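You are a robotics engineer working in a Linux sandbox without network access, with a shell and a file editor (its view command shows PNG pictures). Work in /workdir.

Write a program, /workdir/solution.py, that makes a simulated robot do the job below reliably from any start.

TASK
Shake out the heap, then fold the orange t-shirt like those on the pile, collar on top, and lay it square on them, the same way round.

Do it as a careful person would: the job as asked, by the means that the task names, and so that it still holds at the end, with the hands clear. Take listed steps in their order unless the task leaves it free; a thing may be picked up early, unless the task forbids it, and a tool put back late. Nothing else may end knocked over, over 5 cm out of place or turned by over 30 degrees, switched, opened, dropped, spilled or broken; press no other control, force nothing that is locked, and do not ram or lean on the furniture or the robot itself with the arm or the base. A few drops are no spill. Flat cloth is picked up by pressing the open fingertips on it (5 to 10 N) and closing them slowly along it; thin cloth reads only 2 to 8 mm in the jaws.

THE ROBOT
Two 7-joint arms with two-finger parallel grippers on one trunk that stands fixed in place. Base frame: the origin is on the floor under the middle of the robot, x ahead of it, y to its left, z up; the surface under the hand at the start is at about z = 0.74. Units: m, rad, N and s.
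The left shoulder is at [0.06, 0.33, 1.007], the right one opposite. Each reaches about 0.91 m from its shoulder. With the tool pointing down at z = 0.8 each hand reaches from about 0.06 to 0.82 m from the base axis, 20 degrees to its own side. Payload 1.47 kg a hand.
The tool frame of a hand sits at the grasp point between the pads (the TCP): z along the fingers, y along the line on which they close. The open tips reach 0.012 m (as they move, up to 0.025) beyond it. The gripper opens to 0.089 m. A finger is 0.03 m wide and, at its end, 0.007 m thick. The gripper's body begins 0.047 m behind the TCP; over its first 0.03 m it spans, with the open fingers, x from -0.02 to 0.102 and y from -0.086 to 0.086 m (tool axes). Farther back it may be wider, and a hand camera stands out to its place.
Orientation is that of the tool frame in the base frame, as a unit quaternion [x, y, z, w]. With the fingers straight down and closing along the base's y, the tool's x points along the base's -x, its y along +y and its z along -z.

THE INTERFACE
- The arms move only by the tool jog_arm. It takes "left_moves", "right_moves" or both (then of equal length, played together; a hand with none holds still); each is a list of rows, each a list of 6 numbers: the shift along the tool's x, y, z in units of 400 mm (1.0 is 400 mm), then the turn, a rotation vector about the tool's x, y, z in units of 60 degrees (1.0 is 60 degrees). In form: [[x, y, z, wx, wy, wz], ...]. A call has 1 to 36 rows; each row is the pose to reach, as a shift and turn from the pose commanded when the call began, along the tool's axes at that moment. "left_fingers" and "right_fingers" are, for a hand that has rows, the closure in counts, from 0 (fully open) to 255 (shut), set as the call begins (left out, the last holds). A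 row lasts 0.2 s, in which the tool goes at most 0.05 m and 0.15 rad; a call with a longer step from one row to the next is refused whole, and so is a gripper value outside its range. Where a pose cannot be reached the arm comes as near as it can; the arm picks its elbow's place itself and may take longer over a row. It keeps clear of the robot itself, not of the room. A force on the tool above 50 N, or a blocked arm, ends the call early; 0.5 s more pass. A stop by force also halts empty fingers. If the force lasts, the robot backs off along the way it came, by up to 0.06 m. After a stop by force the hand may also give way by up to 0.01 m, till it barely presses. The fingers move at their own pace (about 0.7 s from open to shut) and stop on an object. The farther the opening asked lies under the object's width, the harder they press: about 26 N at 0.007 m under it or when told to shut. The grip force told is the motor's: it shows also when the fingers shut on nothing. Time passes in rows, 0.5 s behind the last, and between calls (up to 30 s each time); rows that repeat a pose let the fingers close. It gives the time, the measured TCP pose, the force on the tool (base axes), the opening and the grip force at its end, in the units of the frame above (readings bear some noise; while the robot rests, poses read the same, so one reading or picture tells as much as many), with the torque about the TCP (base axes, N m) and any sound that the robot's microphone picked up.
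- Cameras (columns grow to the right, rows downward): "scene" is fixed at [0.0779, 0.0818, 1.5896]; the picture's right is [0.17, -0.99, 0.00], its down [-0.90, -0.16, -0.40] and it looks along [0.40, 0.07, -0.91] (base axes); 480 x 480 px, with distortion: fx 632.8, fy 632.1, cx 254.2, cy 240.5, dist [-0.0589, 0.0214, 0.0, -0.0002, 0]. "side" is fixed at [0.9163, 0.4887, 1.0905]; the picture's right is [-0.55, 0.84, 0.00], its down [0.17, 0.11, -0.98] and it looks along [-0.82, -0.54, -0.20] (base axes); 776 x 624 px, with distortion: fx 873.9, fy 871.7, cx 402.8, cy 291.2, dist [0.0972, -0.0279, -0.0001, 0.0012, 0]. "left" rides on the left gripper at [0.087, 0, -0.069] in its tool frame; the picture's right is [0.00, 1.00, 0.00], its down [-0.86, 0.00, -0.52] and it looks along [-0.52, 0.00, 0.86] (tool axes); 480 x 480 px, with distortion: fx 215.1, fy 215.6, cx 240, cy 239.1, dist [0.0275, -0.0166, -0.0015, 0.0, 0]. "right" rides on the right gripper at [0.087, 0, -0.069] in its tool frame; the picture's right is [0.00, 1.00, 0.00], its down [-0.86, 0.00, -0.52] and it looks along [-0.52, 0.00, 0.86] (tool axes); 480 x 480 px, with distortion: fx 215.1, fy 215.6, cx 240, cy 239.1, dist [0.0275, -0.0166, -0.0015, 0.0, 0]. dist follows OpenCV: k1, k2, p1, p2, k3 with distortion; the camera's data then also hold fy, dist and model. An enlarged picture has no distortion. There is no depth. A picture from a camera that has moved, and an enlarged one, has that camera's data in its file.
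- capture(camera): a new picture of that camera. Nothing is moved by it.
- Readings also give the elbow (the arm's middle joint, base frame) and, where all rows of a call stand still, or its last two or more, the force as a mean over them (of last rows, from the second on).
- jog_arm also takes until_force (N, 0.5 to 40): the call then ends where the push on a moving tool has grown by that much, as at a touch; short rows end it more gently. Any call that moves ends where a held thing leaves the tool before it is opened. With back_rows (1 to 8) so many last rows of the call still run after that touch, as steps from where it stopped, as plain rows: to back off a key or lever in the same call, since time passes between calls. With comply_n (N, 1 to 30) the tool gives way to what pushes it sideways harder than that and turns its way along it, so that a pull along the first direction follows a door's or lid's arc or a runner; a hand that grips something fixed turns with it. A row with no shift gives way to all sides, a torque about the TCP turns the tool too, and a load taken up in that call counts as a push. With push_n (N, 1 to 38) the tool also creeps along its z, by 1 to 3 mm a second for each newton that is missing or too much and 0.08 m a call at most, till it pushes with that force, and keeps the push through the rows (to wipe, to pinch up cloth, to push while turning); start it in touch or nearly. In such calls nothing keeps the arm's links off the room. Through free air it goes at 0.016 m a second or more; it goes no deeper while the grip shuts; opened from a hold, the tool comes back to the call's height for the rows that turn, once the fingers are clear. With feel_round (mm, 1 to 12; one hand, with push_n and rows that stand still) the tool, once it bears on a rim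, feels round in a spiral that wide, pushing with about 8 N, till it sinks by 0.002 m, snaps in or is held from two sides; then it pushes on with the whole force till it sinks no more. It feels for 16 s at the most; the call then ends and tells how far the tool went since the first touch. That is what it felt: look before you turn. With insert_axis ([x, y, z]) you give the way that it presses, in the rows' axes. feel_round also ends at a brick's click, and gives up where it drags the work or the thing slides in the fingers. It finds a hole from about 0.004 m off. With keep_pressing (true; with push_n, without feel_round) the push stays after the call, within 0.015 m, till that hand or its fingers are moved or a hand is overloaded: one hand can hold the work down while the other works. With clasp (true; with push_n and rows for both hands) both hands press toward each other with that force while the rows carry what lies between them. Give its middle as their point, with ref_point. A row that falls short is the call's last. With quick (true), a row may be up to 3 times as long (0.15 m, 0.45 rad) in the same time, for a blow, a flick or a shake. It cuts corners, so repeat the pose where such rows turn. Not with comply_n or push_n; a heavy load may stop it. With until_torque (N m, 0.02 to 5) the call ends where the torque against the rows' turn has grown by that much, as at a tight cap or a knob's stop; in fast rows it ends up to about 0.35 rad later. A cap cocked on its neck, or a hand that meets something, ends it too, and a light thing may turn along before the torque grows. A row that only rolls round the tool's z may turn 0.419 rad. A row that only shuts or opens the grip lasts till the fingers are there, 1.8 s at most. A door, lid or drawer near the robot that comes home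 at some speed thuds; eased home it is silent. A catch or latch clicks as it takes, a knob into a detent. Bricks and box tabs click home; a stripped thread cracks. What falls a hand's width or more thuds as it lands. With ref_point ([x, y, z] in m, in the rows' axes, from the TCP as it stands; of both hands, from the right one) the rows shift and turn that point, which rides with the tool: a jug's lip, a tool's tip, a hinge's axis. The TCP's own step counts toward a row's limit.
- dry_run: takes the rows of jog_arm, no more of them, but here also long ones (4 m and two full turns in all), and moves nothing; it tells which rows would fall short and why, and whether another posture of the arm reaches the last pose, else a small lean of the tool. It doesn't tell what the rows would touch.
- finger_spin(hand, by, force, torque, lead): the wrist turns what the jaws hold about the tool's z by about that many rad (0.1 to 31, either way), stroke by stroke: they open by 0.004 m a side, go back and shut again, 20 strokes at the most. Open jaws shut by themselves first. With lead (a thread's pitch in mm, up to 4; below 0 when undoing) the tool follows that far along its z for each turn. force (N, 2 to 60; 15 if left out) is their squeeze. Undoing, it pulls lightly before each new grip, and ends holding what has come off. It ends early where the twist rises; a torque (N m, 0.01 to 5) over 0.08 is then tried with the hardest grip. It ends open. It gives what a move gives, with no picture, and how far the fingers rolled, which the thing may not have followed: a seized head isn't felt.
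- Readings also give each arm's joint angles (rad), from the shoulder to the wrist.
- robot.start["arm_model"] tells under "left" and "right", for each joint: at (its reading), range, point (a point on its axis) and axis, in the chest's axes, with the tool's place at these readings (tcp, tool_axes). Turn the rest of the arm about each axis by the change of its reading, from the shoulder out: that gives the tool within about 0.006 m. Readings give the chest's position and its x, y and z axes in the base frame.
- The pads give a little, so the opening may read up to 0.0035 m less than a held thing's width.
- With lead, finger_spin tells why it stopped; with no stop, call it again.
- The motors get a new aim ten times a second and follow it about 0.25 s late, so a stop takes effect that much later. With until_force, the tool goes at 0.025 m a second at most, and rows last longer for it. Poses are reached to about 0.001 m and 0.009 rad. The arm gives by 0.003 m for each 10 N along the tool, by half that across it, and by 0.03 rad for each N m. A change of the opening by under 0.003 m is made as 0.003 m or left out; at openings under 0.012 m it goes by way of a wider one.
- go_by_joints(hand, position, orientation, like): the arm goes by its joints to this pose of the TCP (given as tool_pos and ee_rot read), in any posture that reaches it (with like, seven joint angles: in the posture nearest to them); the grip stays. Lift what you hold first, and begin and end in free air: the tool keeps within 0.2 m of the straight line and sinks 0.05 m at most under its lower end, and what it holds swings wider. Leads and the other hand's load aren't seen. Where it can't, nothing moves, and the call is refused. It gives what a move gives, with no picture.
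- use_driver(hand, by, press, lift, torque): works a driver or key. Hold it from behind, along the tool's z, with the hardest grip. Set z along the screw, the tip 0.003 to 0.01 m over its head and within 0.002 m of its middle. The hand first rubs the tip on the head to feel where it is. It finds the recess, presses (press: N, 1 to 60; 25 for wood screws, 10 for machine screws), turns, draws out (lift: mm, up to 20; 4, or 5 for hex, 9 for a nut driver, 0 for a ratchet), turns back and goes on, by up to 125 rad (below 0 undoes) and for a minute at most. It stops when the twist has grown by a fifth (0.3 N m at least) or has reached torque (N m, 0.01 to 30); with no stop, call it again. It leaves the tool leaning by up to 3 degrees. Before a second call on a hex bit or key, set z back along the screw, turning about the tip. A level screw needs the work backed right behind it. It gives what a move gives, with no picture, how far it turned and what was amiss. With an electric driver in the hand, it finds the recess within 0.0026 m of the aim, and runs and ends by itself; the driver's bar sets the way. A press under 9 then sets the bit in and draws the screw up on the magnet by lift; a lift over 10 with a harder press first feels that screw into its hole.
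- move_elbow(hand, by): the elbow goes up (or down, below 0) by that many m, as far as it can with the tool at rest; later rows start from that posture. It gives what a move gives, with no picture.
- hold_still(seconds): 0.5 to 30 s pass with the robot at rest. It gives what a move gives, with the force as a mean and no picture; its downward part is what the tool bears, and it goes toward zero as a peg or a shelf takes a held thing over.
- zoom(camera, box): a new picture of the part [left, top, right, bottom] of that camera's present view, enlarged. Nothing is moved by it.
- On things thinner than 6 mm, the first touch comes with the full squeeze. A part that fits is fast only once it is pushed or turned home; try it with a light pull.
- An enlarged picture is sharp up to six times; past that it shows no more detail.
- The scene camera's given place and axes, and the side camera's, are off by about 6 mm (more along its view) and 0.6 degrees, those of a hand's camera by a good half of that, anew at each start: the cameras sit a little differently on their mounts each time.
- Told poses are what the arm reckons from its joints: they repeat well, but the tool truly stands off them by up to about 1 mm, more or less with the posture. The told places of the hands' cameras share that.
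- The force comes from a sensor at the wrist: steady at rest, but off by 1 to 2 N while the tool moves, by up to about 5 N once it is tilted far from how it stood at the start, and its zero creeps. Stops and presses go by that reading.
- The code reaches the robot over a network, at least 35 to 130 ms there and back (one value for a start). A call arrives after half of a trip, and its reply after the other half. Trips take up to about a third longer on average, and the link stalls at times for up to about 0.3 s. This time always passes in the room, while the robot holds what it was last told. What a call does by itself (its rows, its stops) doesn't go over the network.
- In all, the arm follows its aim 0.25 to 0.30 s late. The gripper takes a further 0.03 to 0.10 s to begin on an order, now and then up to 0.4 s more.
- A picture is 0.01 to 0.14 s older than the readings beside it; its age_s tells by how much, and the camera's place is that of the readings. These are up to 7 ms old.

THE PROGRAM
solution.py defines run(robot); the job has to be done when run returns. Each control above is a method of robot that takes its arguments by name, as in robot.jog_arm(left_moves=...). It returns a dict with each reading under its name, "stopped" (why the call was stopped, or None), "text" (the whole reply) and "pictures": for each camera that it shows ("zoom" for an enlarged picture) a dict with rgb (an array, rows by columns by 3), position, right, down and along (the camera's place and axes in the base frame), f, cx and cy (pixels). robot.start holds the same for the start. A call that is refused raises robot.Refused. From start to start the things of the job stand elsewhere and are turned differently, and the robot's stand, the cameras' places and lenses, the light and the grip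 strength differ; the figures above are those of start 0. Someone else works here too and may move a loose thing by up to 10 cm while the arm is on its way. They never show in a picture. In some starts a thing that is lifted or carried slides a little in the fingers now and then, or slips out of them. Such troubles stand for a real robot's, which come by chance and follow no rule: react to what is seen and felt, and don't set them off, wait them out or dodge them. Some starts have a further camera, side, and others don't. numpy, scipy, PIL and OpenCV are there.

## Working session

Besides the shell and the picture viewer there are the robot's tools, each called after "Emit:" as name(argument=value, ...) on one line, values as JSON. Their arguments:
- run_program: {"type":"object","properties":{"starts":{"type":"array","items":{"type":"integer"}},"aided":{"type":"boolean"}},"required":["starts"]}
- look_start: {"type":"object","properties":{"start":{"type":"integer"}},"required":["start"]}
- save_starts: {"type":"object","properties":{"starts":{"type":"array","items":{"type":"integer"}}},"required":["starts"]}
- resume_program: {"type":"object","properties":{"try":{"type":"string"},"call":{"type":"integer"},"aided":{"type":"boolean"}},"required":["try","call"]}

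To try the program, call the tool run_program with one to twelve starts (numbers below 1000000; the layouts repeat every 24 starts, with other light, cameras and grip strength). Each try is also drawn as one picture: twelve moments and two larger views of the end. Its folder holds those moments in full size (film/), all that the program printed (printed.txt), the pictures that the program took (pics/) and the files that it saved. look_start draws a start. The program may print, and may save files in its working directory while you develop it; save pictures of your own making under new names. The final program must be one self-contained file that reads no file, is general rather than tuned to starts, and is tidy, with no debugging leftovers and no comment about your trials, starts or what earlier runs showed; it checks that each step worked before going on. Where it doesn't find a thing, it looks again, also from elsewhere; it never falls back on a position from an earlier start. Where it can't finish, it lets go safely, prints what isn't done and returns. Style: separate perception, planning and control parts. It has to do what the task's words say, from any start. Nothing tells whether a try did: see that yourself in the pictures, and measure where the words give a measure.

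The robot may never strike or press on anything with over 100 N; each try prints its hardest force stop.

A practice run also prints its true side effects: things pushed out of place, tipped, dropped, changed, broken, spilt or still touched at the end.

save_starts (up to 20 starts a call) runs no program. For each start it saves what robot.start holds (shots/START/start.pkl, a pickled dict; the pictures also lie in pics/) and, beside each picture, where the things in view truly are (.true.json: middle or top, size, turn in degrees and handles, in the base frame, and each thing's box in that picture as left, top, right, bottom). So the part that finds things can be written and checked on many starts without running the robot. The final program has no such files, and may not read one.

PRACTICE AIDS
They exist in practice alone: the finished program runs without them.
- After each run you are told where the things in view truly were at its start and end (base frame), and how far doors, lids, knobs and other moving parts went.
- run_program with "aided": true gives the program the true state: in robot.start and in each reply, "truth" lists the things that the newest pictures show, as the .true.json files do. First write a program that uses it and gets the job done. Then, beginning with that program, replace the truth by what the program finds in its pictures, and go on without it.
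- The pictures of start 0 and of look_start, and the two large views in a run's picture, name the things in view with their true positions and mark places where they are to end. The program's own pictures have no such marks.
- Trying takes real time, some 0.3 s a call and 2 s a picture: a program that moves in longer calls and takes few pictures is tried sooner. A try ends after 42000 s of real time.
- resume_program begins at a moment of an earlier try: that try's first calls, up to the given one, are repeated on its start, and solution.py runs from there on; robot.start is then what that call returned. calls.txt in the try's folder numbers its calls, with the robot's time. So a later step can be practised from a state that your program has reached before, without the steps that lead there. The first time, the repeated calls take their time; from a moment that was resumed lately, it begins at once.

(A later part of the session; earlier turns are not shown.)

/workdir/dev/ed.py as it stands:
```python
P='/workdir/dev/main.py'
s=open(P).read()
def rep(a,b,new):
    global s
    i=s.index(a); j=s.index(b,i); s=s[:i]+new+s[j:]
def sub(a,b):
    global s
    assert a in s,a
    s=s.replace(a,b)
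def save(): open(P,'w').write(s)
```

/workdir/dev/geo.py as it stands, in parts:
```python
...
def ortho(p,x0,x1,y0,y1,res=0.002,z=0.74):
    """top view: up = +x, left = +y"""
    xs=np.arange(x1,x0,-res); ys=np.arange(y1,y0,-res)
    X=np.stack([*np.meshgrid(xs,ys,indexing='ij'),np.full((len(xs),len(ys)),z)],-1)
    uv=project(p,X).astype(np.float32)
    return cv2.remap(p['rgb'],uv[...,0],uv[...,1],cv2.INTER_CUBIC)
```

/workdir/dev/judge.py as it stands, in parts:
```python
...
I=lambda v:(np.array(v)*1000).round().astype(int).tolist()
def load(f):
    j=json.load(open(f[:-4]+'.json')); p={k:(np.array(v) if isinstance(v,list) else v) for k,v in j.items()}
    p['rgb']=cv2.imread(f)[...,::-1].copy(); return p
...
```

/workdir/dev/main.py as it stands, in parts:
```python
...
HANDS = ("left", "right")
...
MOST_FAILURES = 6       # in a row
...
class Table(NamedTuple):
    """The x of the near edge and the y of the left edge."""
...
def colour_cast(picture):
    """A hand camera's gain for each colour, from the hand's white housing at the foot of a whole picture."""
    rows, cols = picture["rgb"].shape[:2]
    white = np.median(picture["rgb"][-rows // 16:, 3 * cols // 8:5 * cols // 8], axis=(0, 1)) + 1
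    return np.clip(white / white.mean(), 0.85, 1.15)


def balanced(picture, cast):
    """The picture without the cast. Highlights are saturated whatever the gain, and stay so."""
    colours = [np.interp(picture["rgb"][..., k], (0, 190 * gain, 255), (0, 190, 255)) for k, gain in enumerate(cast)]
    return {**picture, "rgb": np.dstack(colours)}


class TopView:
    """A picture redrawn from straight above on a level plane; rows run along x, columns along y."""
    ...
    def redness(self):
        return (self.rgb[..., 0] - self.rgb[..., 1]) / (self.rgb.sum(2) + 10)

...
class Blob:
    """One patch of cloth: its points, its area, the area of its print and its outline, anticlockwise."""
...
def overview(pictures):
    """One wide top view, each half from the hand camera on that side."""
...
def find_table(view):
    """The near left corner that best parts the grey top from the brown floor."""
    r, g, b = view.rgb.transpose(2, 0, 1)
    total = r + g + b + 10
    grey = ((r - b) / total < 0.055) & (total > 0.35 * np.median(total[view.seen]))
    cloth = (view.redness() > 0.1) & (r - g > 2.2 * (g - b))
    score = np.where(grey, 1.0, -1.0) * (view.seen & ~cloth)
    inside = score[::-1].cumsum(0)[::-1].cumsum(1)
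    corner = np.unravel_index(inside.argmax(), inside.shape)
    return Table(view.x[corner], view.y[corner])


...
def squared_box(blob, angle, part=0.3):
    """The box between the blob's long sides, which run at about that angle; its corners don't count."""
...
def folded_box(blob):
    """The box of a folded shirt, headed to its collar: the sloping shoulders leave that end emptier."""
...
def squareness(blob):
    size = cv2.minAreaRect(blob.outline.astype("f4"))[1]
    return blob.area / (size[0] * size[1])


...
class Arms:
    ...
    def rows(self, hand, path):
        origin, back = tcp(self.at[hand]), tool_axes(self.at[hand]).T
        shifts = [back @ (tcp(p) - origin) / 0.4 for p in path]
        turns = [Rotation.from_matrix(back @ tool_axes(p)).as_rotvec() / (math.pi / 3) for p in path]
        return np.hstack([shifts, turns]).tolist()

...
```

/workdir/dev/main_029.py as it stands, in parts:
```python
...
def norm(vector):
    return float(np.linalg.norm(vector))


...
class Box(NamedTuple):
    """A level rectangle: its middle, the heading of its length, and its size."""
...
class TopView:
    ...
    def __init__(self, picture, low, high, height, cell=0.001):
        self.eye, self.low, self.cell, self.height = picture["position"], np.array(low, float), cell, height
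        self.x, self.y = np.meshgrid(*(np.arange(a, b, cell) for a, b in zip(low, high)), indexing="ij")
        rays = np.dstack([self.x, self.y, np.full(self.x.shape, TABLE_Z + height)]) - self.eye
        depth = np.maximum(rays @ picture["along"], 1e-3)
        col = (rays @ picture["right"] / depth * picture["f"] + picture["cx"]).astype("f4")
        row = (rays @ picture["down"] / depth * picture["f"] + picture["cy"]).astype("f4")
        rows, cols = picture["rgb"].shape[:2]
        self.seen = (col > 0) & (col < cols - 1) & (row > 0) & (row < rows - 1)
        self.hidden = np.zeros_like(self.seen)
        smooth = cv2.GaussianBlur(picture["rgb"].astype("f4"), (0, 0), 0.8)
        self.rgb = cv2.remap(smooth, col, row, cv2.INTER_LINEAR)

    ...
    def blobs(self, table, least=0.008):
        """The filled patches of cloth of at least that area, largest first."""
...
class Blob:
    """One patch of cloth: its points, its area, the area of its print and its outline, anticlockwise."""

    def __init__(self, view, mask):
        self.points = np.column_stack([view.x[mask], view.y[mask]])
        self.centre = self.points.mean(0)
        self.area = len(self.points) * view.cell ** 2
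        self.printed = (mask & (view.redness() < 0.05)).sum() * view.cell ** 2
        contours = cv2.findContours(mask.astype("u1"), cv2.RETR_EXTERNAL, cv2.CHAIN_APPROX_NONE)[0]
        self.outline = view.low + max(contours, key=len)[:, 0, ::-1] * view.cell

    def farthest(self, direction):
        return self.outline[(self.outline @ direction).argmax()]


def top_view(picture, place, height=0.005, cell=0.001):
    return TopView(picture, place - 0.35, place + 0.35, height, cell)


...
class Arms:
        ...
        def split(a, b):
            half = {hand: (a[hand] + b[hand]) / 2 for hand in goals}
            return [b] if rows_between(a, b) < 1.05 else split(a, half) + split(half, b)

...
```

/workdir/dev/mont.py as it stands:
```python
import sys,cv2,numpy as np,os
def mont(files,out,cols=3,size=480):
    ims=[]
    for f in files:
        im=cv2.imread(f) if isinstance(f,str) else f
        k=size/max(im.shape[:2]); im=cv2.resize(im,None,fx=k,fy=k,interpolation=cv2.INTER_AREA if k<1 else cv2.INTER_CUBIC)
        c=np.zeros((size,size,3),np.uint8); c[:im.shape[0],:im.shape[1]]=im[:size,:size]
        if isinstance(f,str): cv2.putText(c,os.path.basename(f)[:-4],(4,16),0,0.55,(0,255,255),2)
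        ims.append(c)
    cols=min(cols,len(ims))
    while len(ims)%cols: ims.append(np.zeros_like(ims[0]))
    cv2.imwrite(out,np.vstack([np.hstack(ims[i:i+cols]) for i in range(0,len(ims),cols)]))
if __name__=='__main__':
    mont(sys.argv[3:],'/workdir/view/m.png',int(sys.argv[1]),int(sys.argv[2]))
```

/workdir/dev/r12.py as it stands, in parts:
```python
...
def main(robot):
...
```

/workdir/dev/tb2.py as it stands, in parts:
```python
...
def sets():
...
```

```bash
cd /workdir/dev; python3 - <<'E'
from ed import *
sub('''    grey = ((r - b) / total < 0.055) & (total''','''    grey = (r - b < 0.055 * total) & (g - b < 0.022 * total) & (total''')
save()
E
python3 tb2.py 2>&1 | cut -c1-200 | tail -40
```

```text
021_start46 (0.6, 0.6, 0.6) [0.405 0.071] 0.4 0.06 [([643, -528], 0.74), ([635, -120], 0.76)]
022_start163 (1, 1, 1) [0.402 0.521] 0.4 0.51 [([631, -73], 0.91), ([607, 395], 0.76), ([769, -780], 0.85)]
022_start163 (1.1, 1, 0.92) [0.402 0.521] 0.4 0.51 [([631, -72], 0.91), ([607, 395], 0.76), ([767, -781], 0.85)]
022_start163 (0.92, 1, 1.1) [0.402 0.521] 0.4 0.51 [([631, -73], 0.91), ([607, 394], 0.76), ([769, -779], 0.81)]
022_start163 (1.05, 0.95, 1.05) [0.402 0.521] 0.4 0.51 [([631, -73], 0.91), ([607, 395], 0.76), ([767, -780], 0.86)]
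022_start163 (0.95, 1.05, 0.95) [0.402 0.521] 0.4 0.51 [([631, -73], 0.91), ([607, 394], 0.76), ([769, -779], 0.83)]
022_start163 (1.3, 1.3, 1.3) [0.399 0.521] 0.4 0.51 [([631, -73], 0.91), ([607, 394], 0.76), ([766, -779], 0.83), ([483, -928], 0.73)]
022_start68 (1, 1, 1) [0.252 0.068] 0.25 0.04 [([427, -604], 0.93), ([395, -119], 0.75)]
022_start68 (1.1, 1, 0.92) [0.252 0.068] 0.25 0.04 [([427, -604], 0.94), ([395, -119], 0.75)]
022_start68 (0.92, 1, 1.1) [0.252 0.068] 0.25 0.04 [([427, -604], 0.94), ([395, -119], 0.75)]
022_start68 (1.05, 0.95, 1.05) [0.252 0.068] 0.25 0.04 [([427, -604], 0.93), ([395, -119], 0.75)]
022_start68 (0.95, 1.05, 0.95) [0.252 0.068] 0.25 0.04 [([427, -604], 0.93), ([395, -119], 0.75)]
022_start68 (0.6, 0.6, 0.6) [0.252 0.068] 0.25 0.04 [([427, -604], 0.93), ([395, -119], 0.75)]
022_start68 (1.3, 1.3, 1.3) [0.252 0.068] 0.25 0.04 [([425, -605], 0.94), ([395, -118], 0.75)]
029_start120008 (0.92, 1, 1.1) [0.303 0.179] 0.3 0.12 [([538, -479], 0.93), ([521, -43], 0.74)]
029_start120011 (0.95, 1.05, 0.95) [ 0.399 -0.469] 0.4 0.12 [([661, -517], 0.58)]
029_start120019 (1, 1, 1) [0.405 0.515] 0.4 0.51 [([633, -64], 0.9), ([608, 389], 0.77), ([777, -797], 0.76)]
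029_start120019 (1.1, 1, 0.92) [0.405 0.515] 0.4 0.51 [([633, -64], 0.9), ([608, 389], 0.77), ([777, -795], 0.84)]
029_start120019 (0.92, 1, 1.1) [0.405 0.515] 0.4 0.51 [([633, -64], 0.9), ([608, 389], 0.77), ([781, -804], 0.54)]
029_start120019 (1.05, 0.95, 1.05) [0.405 0.515] 0.4 0.51 [([633, -64], 0.9), ([608, 389], 0.77), ([776, -795], 0.8)]
029_start120019 (0.95, 1.05, 0.95) [0.405 0.515] 0.4 0.51 [([633, -64], 0.9), ([608, 389], 0.77), ([781, -804], 0.51)]
029_start120019 (1.3, 1.3, 1.3) [0.405 0.515] 0.4 0.51 [([633, -64], 0.91), ([608, 389], 0.76), ([771, -775], 0.83)]
030_start120004 (1, 1, 1) [0.198 0.116] 0.22 0.11 [([406, -555], 0.94), ([375, -70], 0.76)]
030_start120004 (1.1, 1, 0.92) [0.198 0.116] 0.22 0.11 [([406, -555], 0.94), ([375, -70], 0.77)]
030_start120004 (0.92, 1, 1.1) [0.198 0.116] 0.22 0.11 [([407, -554], 0.93), ([375, -70], 0.76)]
030_start120004 (1.05, 0.95, 1.05) [0.198 0.116] 0.22 0.11 [([406, -555], 0.94), ([375, -70], 0.76)]
030_start120004 (0.95, 1.05, 0.95) [0.198 0.116] 0.22 0.11 [([406, -555], 0.94), ([375, -70], 0.76)]
030_start120004 (0.6, 0.6, 0.6) [0.198 0.116] 0.22 0.11 [([407, -554], 0.94), ([375, -70], 0.77)]
030_start120004 (1.3, 1.3, 1.3) [0.198 0.116] 0.22 0.11 [([405, -556], 0.94), ([375, -70], 0.77)]
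030_start120015 (1.3, 1.3, 1.3) [0.333 0.23 ] 0.4 0.21 [([633, -458], 0.94), ([621, 82], 0.74), ([374, 24], 0.76)]
030_start120020 (1, 1, 1) [0.249 0.068] 0.25 0.04 [([427, -606], 0.94), ([399, -118], 0.74)]
030_start120020 (1.1, 1, 0.92) [0.249 0.068] 0.25 0.04 [([427, -607], 0.93), ([399, -118], 0.74)]
030_start120020 (0.92, 1, 1.1) [0.249 0.068] 0.25 0.04 [([428, -605], 0.93), ([399, -118], 0.75)]
030_start120020 (1.05, 0.95, 1.05) [0.249 0.068] 0.25 0.04 [([427, -606], 0.93), ([399, -118], 0.75)]
030_start120020 (0.95, 1.05, 0.95) [0.249 0.068] 0.25 0.04 [([428, -605], 0.93), ([399, -118], 0.75)]
030_start120020 (0.6, 0.6, 0.6) [0.249 0.068] 0.25 0.04 [([427, -606], 0.93), ([399, -118], 0.74)]
030_start120020 (1.3, 1.3, 1.3) [0.249 0.068] 0.25 0.04 [([426, -607], 0.93), ([398, -117], 0.74)]
037_start200097 (0.6, 0.6, 0.6) [0.246 0.173] 0.26 0.16 [([493, -500], 0.94), ([385, 20], 0.55)]
037_start200111 (1.3, 1.3, 1.3) [0.255 0.068] 0.25 0.06 [([564, -485], 0.85), ([376, -98], 0.75), ([326, -729], 0.28)]
96 [0.007   0.019   0.06158 0.589  ]
```

```bash
cd /workdir/dev; python3 tb2.py 2>&1 | grep -E "\(1, 1, 1\)" | cut -c1-200; cat > tb3.py <<'E'
from tb2 import *
want=sys.argv[1:]; ims=[]
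for d,n,ps in sets():
    if not any(d.endswith(w) for w in want): continue
    v=overview({h:balanced(p,colour_cast(p)) for h,p in zip(HANDS,ps)}); t=find_table(v)
    r,g,b=v.rgb.transpose(2,0,1); total=r+g+b+10
    im=(v.rgb*v.seen[...,None])[...,::-1].clip(0,255).astype('u1').copy()
    i,j=int((t.near-.12)/.003),int((t.left+1)/.003); im[i,:j]=im[i:,j]=(0,255,0)
    f=lambda x:cv2.applyColorMap(np.clip(128+x*1000,0,255).astype('u1'),cv2.COLORMAP_JET)
    ims.append(np.hstack([x[::-1,::-1] for x in (im,f((r-b)/total),f((g-b)/total*2))])); print(d,[colour_cast(p).round(3) for p in ps[:2]])
cv2.imwrite('/workdir/view/m.png',np.vstack(ims))
E
python3 tb3.py 029_start120011 029_start120008 030_start120020 030_start120015 022_start50 021_start46 029_start120019
```

```text
016_start4 (1, 1, 1) [0.198 0.119] 0.22 0.11 [([406, -545], 0.93), ([376, -64], 0.78)]
019_start4 (1, 1, 1) [0.198 0.119] 0.22 0.11 [([406, -545], 0.93), ([376, -65], 0.77)]
020_start20 (1, 1, 1) [0.255 0.068] 0.25 0.04 [([432, -608], 0.93), ([403, -119], 0.74)]
021_start43 (1, 1, 1) [0.405 0.518] 0.4 0.51 [([627, -72], 0.91), ([609, 392], 0.76), ([781, -791], 0.57)]
022_start163 (1, 1, 1) [0.402 0.521] 0.4 0.51 [([631, -73], 0.91), ([607, 395], 0.76), ([769, -780], 0.85)]
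022_start68 (1, 1, 1) [0.252 0.068] 0.25 0.04 [([427, -604], 0.93), ([395, -119], 0.75)]
029_start120019 (1, 1, 1) [0.405 0.515] 0.4 0.51 [([633, -64], 0.9), ([608, 389], 0.77), ([777, -797], 0.76)]
030_start120004 (1, 1, 1) [0.198 0.116] 0.22 0.11 [([406, -555], 0.94), ([375, -70], 0.76)]
030_start120020 (1, 1, 1) [0.249 0.068] 0.25 0.04 [([427, -606], 0.94), ([399, -118], 0.74)]
/workdir/runs/021_start46 [array([1.004, 1.   , 0.996]), array([1.032, 0.978, 0.99 ])]
/workdir/runs/022_start50 [array([0.948, 1.024, 1.029]), array([0.98, 1.  , 1.02])]
/workdir/runs/029_start120008 [array([0.967, 1.011, 1.023]), array([0.94 , 1.003, 1.057])]
/workdir/runs/029_start120011 [array([0.952, 1.01 , 1.039]), array([0.973, 1.   , 1.027])]
/workdir/runs/029_start120019 [array([0.938, 1.011, 1.051]), array([0.975, 0.998, 1.027])]
/workdir/runs/030_start120015 [array([0.969, 0.989, 1.042]), array([0.921, 0.997, 1.082])]
/workdir/runs/030_start120020 [array([0.975, 1.   , 1.025]), array([0.964, 1.005, 1.032])]
```

View /workdir/view/m.png

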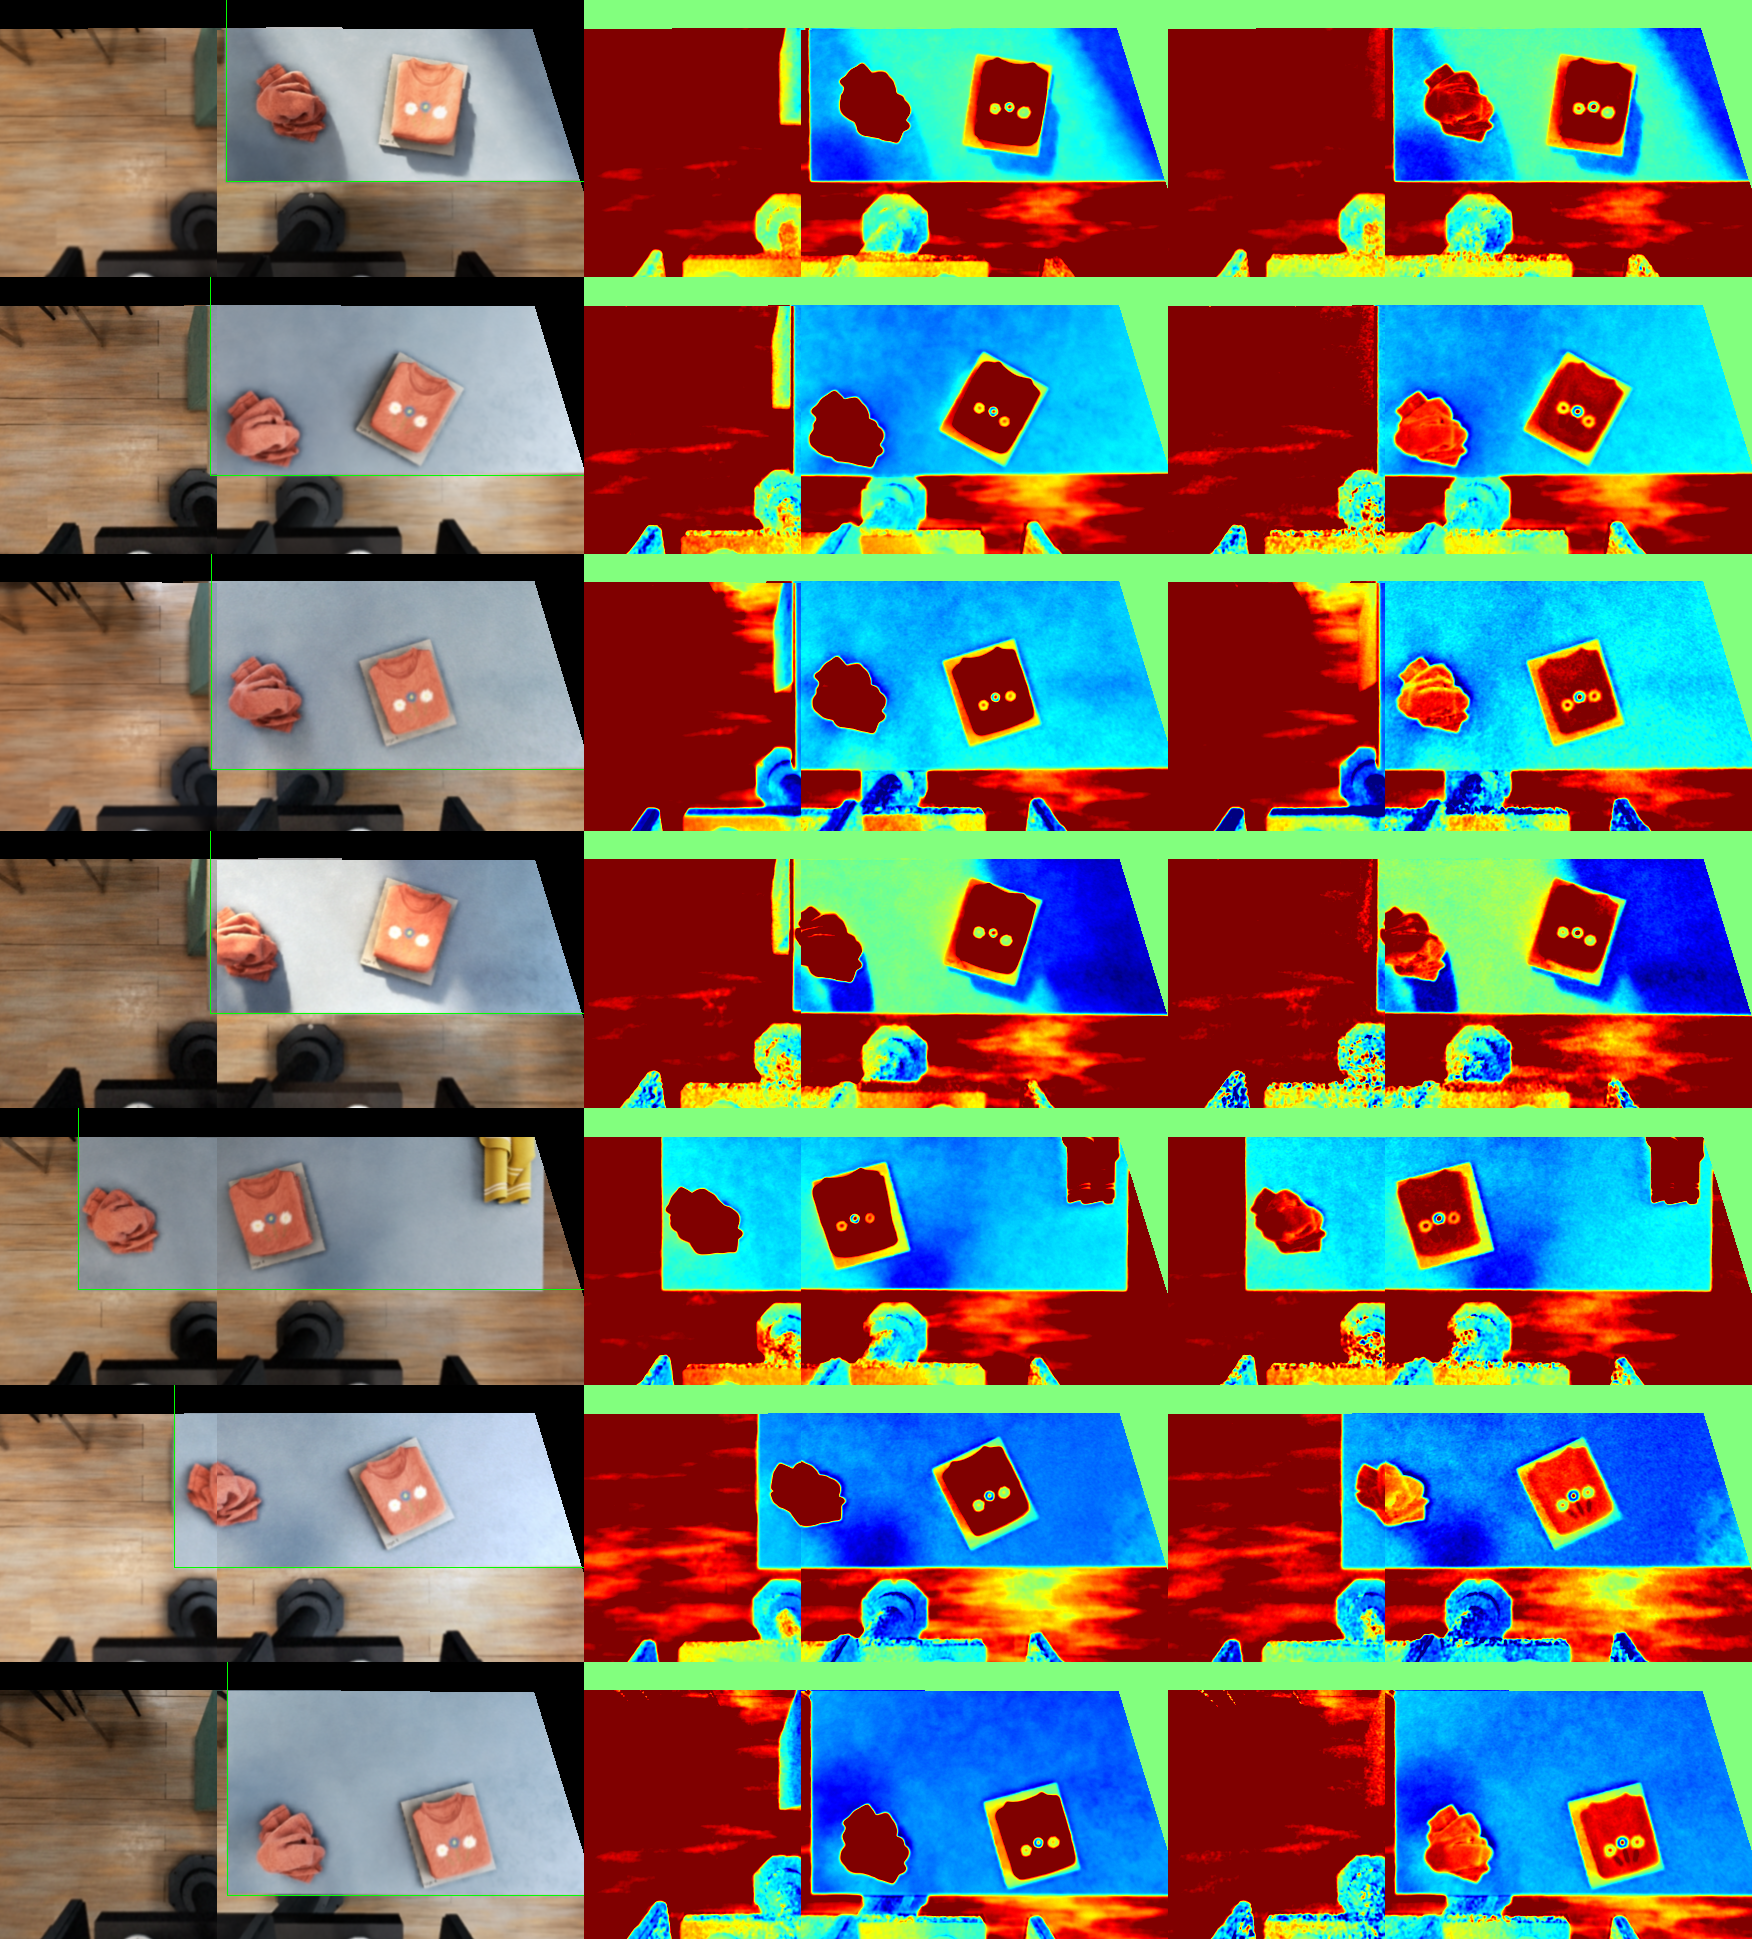

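```bash
cd /workdir/dev; python3 - <<'E'
from ed import *
sub('''    grey = (r - b < 0.055 * total) & (g - b < 0.022 * total) & (total''','''    grey = (g - b < 0.025 * total) & (total''')
sub('''        self.printed = (mask''','''        r, g, b = view.rgb[mask].mean(0)
        self.hue = (g - b) / max(r - b, 1)      # red is 0, yellow 1
        self.printed = (mask''')
sub('''its area, the area of its print and''','''its area, its hue, the area of its print and''')
save()
E
python3 tb2.py 2>&1 | grep -vE "start(4|120004|20|68|120020) |_start(43|163|120019) " | cut -c1-200
cat > cmp2.py <<'E'
"""old against new outlines on all stored close pictures"""
from tb2 import *
import main_029 as O
from scipy.spatial import cKDTree
hue=[];res=[]
for d,n,ps in sets():
    L=LAY[n%24]
    if ps[0]['f']>280 or ps[1]['f']>280 or int(d.split('/')[-1][:3])<21 or '120015' in d: continue
    cast=[colour_cast(p) for p in ps[:2]]; v=overview({h:balanced(p,c) for h,p,c in zip(HANDS,ps,cast)}); t=find_table(v)
    hue+=[(round(float(b.hue),2),d[14:],I(b.centre)) for b in v.blobs(t)]
    for k,p in enumerate(ps):
        if p['f']<280: continue
        c=p['position'][:2]; q=balanced(p,cast[0 if c[1]>.21 else 1])
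        onpile=c[1]<-.17 or n%24==19 and c[1]<-.05 ; h=.05 if onpile else .005
        a,b=(min(top_view(x,c,h).blobs(t),key=lambda b:norm(b.centre-c),default=None) for x in (p,q))
        if a is None or b is None: print('none',d,k,a,b); continue
        dist=max(cKDTree(a.outline).query(b.outline)[0].max(),cKDTree(b.outline).query(a.outline)[0].max())
        res.append((dist,d,k,(b.area-a.area)/len(a.outline)*1e6,a.printed,b.printed,b.hue))
        if dist>.006:
            im=ortho(q,Box(c,0),h,.3,.0015) if 0 else top_view(q,c,h).rgb[...,::-1].clip(0,255).astype('u1').copy()
            for bl,col in ((a,(255,0,0)),(b,(0,255,0))):
                ij=((bl.outline-(c-.35))/.001).astype(int).clip(0,699); im[ij[:,0],ij[:,1]]=col
            im=im[::-1,::-1][60:640,60:640].copy(); cv2.putText(im,f'{d[14:]} {k} {dist*1000:.0f}',(4,22),0,.8,(0,255,255),2); cv2.imwrite(f'/tmp/cmp_{dist*1000:03.0f}_{d[14:]}_{k}.png',im)
hue.sort(); print(hue[:2],hue[-14:])
print(len(res),np.percentile([r[0] for r in res],[50,90,99,100]),'shift mm',np.percentile([r[3] for r in res],[0,10,50,90,100]).round(2),'hue',np.percentile([r[6] for r in res],[0,50,99,100]))
print('print ratio',np.percentile([r[5]/r[4] for r in res if r[4]>3e-4],[0,5,50,95,100]))
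E
rm -f /tmp/cmp_*; python3 cmp2.py 2>&1 | tail; ls /tmp/cmp_* | wc -l; python3 mont.py 4 440 $(ls -r /tmp/cmp_* | head -16)
```

```text
016_start14 (0.92, 1, 1.1) [0.192 0.323] 0.31 0.11 [([500, -471], 0.93), ([460, -81], 0.76)]
016_start14 (1.05, 0.95, 1.05) [0.267 0.176] 0.31 0.11 [([500, -473], 0.93), ([461, -81], 0.76)]
016_start14 (1.3, 1.3, 1.3) [0.246 0.119] 0.31 0.11 [([500, -474], 0.93), ([460, -81], 0.75)]
016_start2 (0.6, 0.6, 0.6) [0.354 0.119] 0.35 0.12 [([556, -498], 0.89), ([436, -74], 0.57)]
019_start14 (0.92, 1, 1.1) [0.192 0.311] 0.31 0.11 [([500, -471], 0.94), ([460, -81], 0.75)]
019_start14 (1.05, 0.95, 1.05) [0.267 0.176] 0.31 0.11 [([500, -473], 0.93), ([461, -81], 0.76)]
019_start14 (1.3, 1.3, 1.3) [0.246 0.119] 0.31 0.11 [([500, -474], 0.93), ([460, -81], 0.75)]
019_start2 (0.6, 0.6, 0.6) [0.354 0.119] 0.35 0.12 [([556, -498], 0.89), ([436, -74], 0.56)]
020_start3 (0.92, 1, 1.1) [0.3   0.179] 0.3 0.11 [([503, -533], 0.93), ([505, -63], 0.74)]
020_start3 (1.05, 0.95, 1.05) [0.3  0.17] 0.3 0.11 [([503, -533], 0.93), ([505, -63], 0.75)]
020_start3 (1.3, 1.3, 1.3) [0.3   0.158] 0.3 0.11 [([502, -534], 0.93), ([505, -63], 0.75)]
021_start28 (1.1, 1, 0.92) [0.201 0.128] 0.22 0.11 [([405, -554], 0.93), ([380, -70], 0.76), ([318, -946], 0.7)]
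021_start46 (0.6, 0.6, 0.6) [0.405 0.074] 0.4 0.06 [([643, -528], 0.74), ([635, -120], 0.76)]
029_start120008 (0.92, 1, 1.1) [0.303 0.182] 0.3 0.12 [([538, -479], 0.93), ([521, -43], 0.74)]
029_start120008 (1.05, 0.95, 1.05) [0.303 0.167] 0.3 0.12 [([538, -479], 0.94), ([521, -43], 0.74)]
029_start120011 (0.95, 1.05, 0.95) [ 0.399 -0.466] 0.4 0.12 [([659, -516], 0.62)]
030_start120014 (0.92, 1, 1.1) [0.3   0.176] 0.31 0.11 [([507, -474], 0.93), ([465, -76], 0.74)]
030_start120015 (0.92, 1, 1.1) [0.399 0.23 ] 0.4 0.21 [([634, -456], 0.94), ([621, 82], 0.75)]
030_start120015 (1.05, 0.95, 1.05) [0.399 0.23 ] 0.4 0.21 [([633, -457], 0.94), ([621, 82], 0.74)]
030_start120015 (1.3, 1.3, 1.3) [0.255 0.23 ] 0.4 0.21 [([633, -458], 0.94), ([621, 82], 0.74), ([333, -871], 0.65), ([342, 23], 0.64)]
037_start200097 (0.6, 0.6, 0.6) [0.246 0.173] 0.26 0.16 [([493, -500], 0.94), ([385, 20], 0.55)]
037_start200111 (1.3, 1.3, 1.3) [0.252 0.068] 0.25 0.06 [([564, -485], 0.85), ([376, -98], 0.74), ([323, -723], 0.29)]
96 [0.0075 0.019  0.066  0.586 ]
[(0.12, '029_start120003', [499, -58]), (0.13, '021_start31', [437, -32])] [(0.23, '021_start29', [634, -452]), (0.23, '022_start60', [523, -518]), (0.23, '029_start120006', [582, -500]), (0.23, '029_start120011', [604, 19]), (0.24, '022_start54', [584, -492]), (0.24, '029_start120001', [592, -116]), (0.26, '030_start120009', [423, 49]), (0.29, '037_start200008', [504, -407]), (0.31, '029_start120011', [656, -474]), (0.34, '021_start38', [508, -471]), (0.34, '021_start46', [643, -530]), (0.75, '021_start43', [781, -791]), (0.76, '029_start120019', [777, -797]), (0.78, '022_start163', [769, -780])]
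626 [0.001      0.00223607 0.01926115 0.03252691] shift mm [-6.17 -0.16  0.13  0.49  2.47] hue [0.13467567 0.18350323 0.38225195 0.41523218]
print ratio [0.65194242 0.85262924 0.97264098 1.06766637 1.94      ]
31
```

View /workdir/view/m.png

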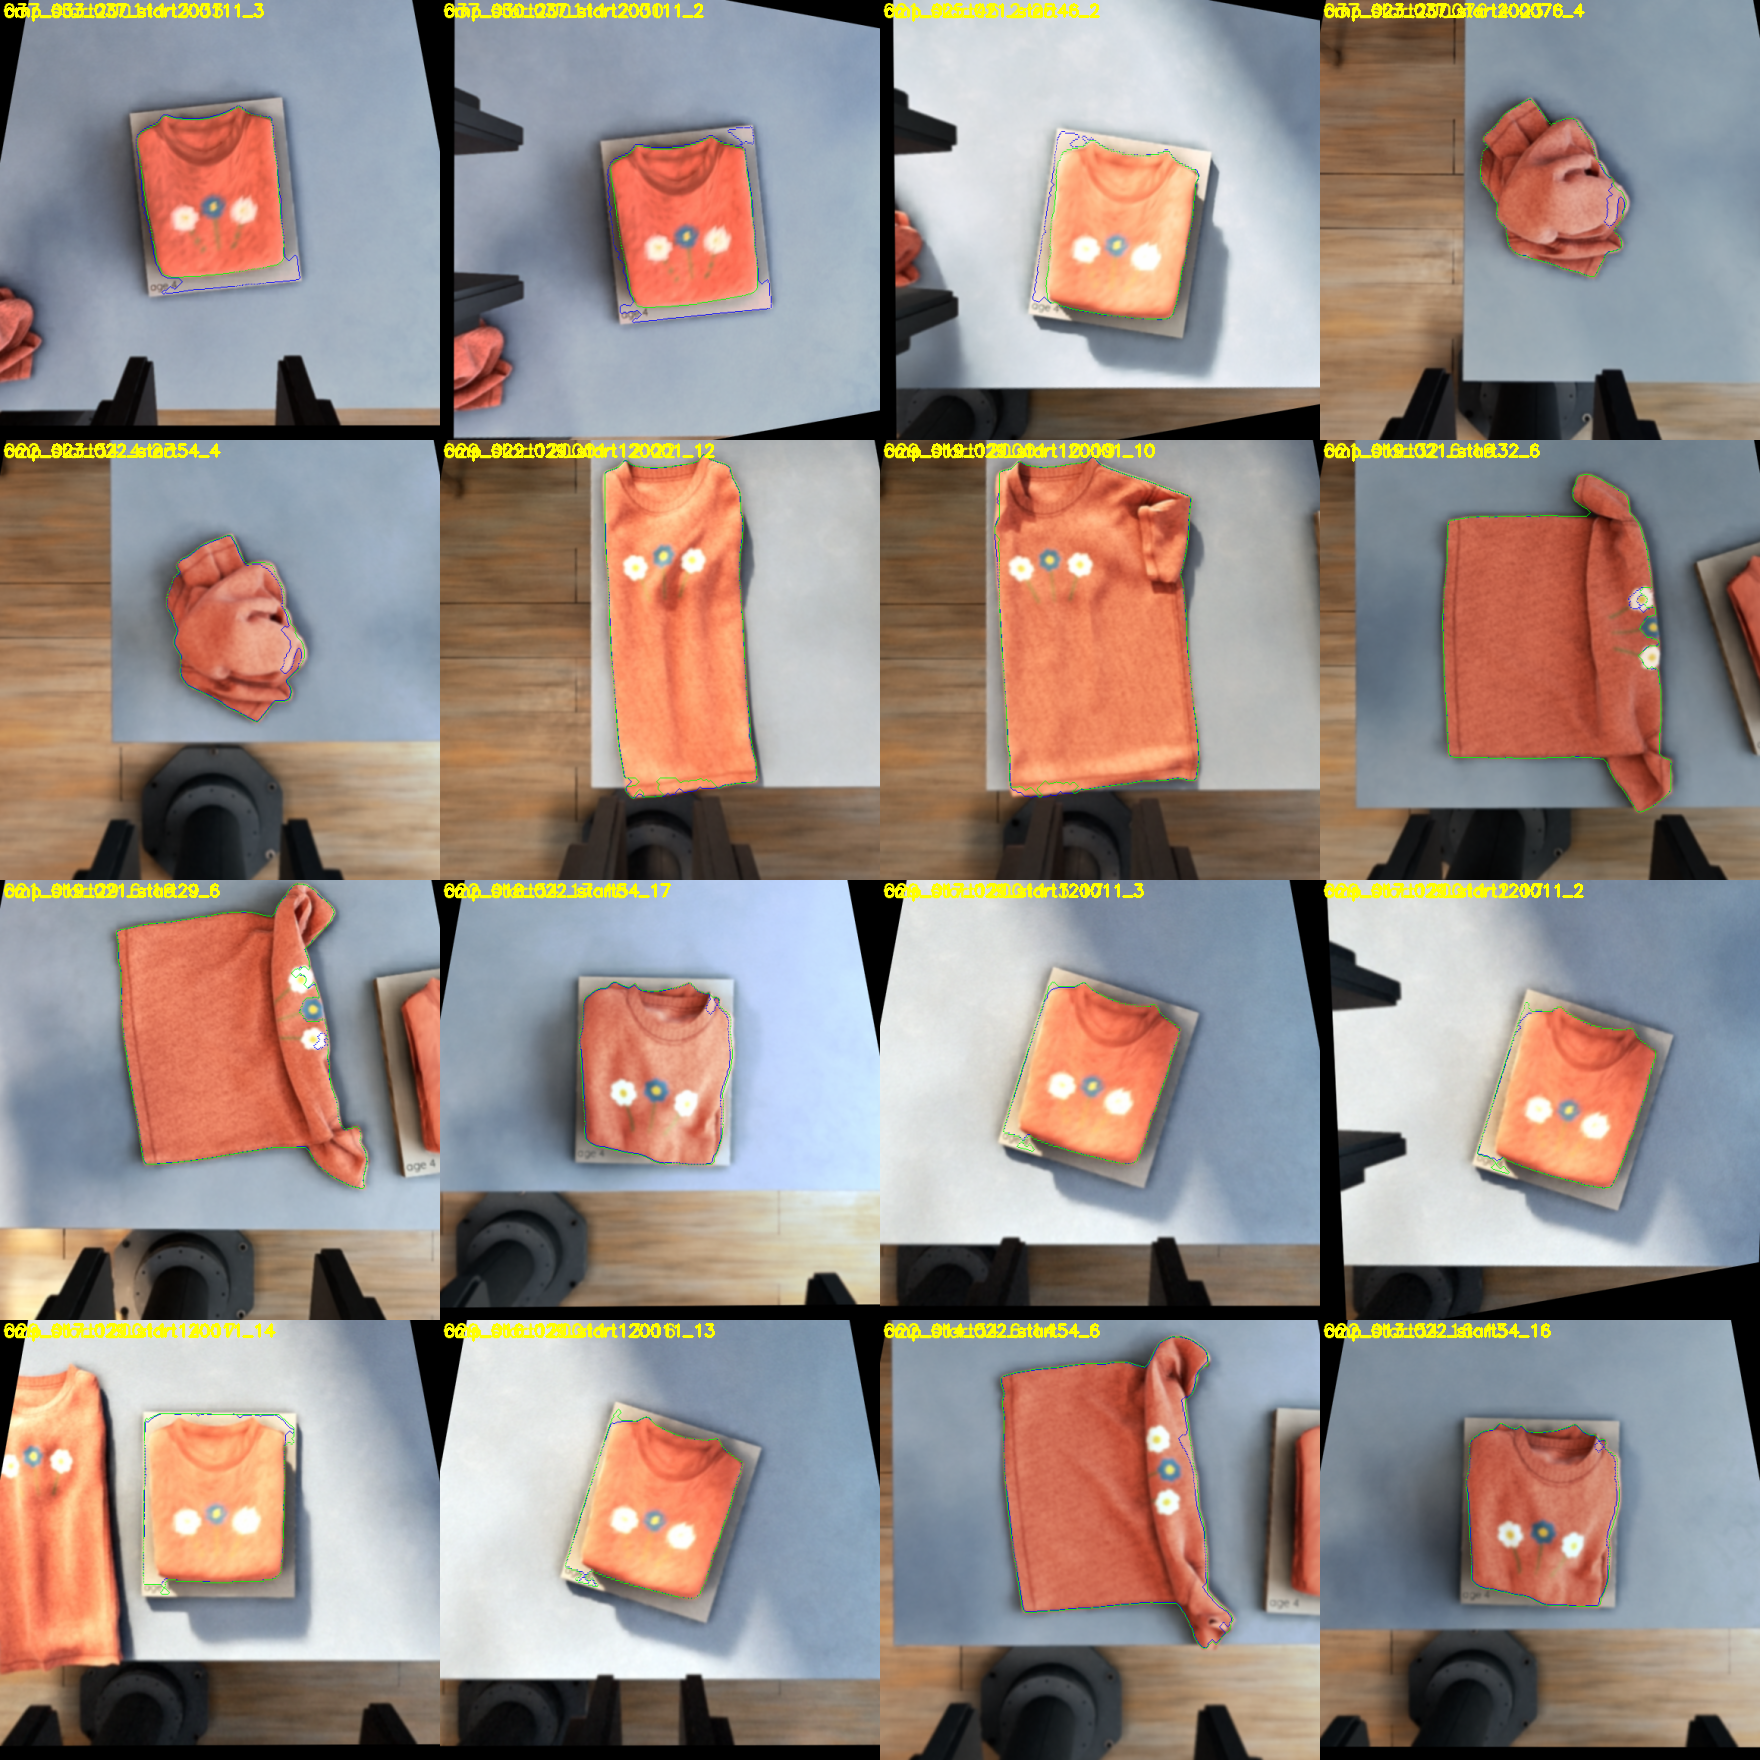

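```bash
cd /workdir/dev
cat > db.py <<'E'
"""cache of all stored close pictures, balanced"""
from tb2 import *
def closes():
    for d,n,ps in sets():
        if ps[0]['f']>280 or ps[1]['f']>280: continue
        cast=[colour_cast(p) for p in ps[:2]]; t=find_table(overview({h:balanced(p,c) for h,p,c in zip(HANDS,ps,cast)}))
        for k,p in enumerate(ps):
            if p['f']<280: continue
            c=p['position'][:2]; q=balanced(p,cast[0 if c[1]>.21 else 1]); q['rgb']=q['rgb'].round().astype('u1')
            yield d[14:],n,k,q,tuple(t)
if __name__=='__main__': pickle.dump(list(closes()),open('/tmp/db.pkl','wb'))
E
python3 db.py; cat > sun.py <<'E'
from tb2 import *
DB=pickle.load(open('/tmp/db.pkl','rb')); print(len(DB)); rows=[]
for d,n,k,q,t in DB:
    t=Table(*t); c=q['position'][:2]; v=top_view(q,c,.045,.002); b=min(v.blobs(t),key=lambda b:norm(b.centre-c),default=None)
    if b is None: continue
    m=(np.hypot(v.x-b.centre[0],v.y-b.centre[1])<.11)&(v.redness()>.06); B=squared_box(b,folded_box(b).angle)
    if .85<squareness(b) and B.length<.28 or k<4: rows.append((np.median(v.rgb[m],0),d,k,B,q,t))
rows.sort(key=lambda r:-r[0][1]); seen={}; ims=[]
for col,d,k,B,q,t in rows:
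    if seen.get(d,0)>=2 or len(ims)>=36: continue
    seen[d]=seen.get(d,0)+1; print(d,k,col.round(),I([B.length,B.width]))
    v=TopView(q,B.centre-.17,B.centre+.17,.045); r,g,b=v.rgb.transpose(2,0,1)
    f=lambda x:cv2.applyColorMap(np.clip(x,0,255).astype('u1'),cv2.COLORMAP_JET)
    im=v.rgb[...,::-1].astype('u1').copy(); bl=v.blobs(t)[0]; ij=((bl.outline-v.low)/.001).astype(int); im[ij[:,0],ij[:,1]]=(0,255,0)
    ims+=[x[::-1,::-1].copy() for x in (im,f((r-b)*1.7),f((r-g)*2.5))]
mont(ims,'/workdir/view/m.png',6,300)
E
python3 sun.py
```

```text
935
019_start2 9 [254. 189. 143.] [221, 178]
019_start2 10 [254. 188. 144.] [254, 211]
030_start120015 74 [253. 183. 159.] [217, 176]
029_start120011 14 [254. 179. 126.] [227, 186]
021_start46 2 [254. 177. 129.] [228, 182]
030_start120015 6 [247. 177. 154.] [219, 176]
029_start120011 17 [253. 172. 124.] [249, 196]
021_start38 13 [248. 165. 123.] [223, 180]
021_start28 2 [254. 162. 132.] [221, 177]
021_start46 13 [252. 161. 117.] [226, 182]
016_start2 3 [249. 159. 123.] [216, 136]
037_start200008 3 [254. 159. 123.] [221, 178]
```

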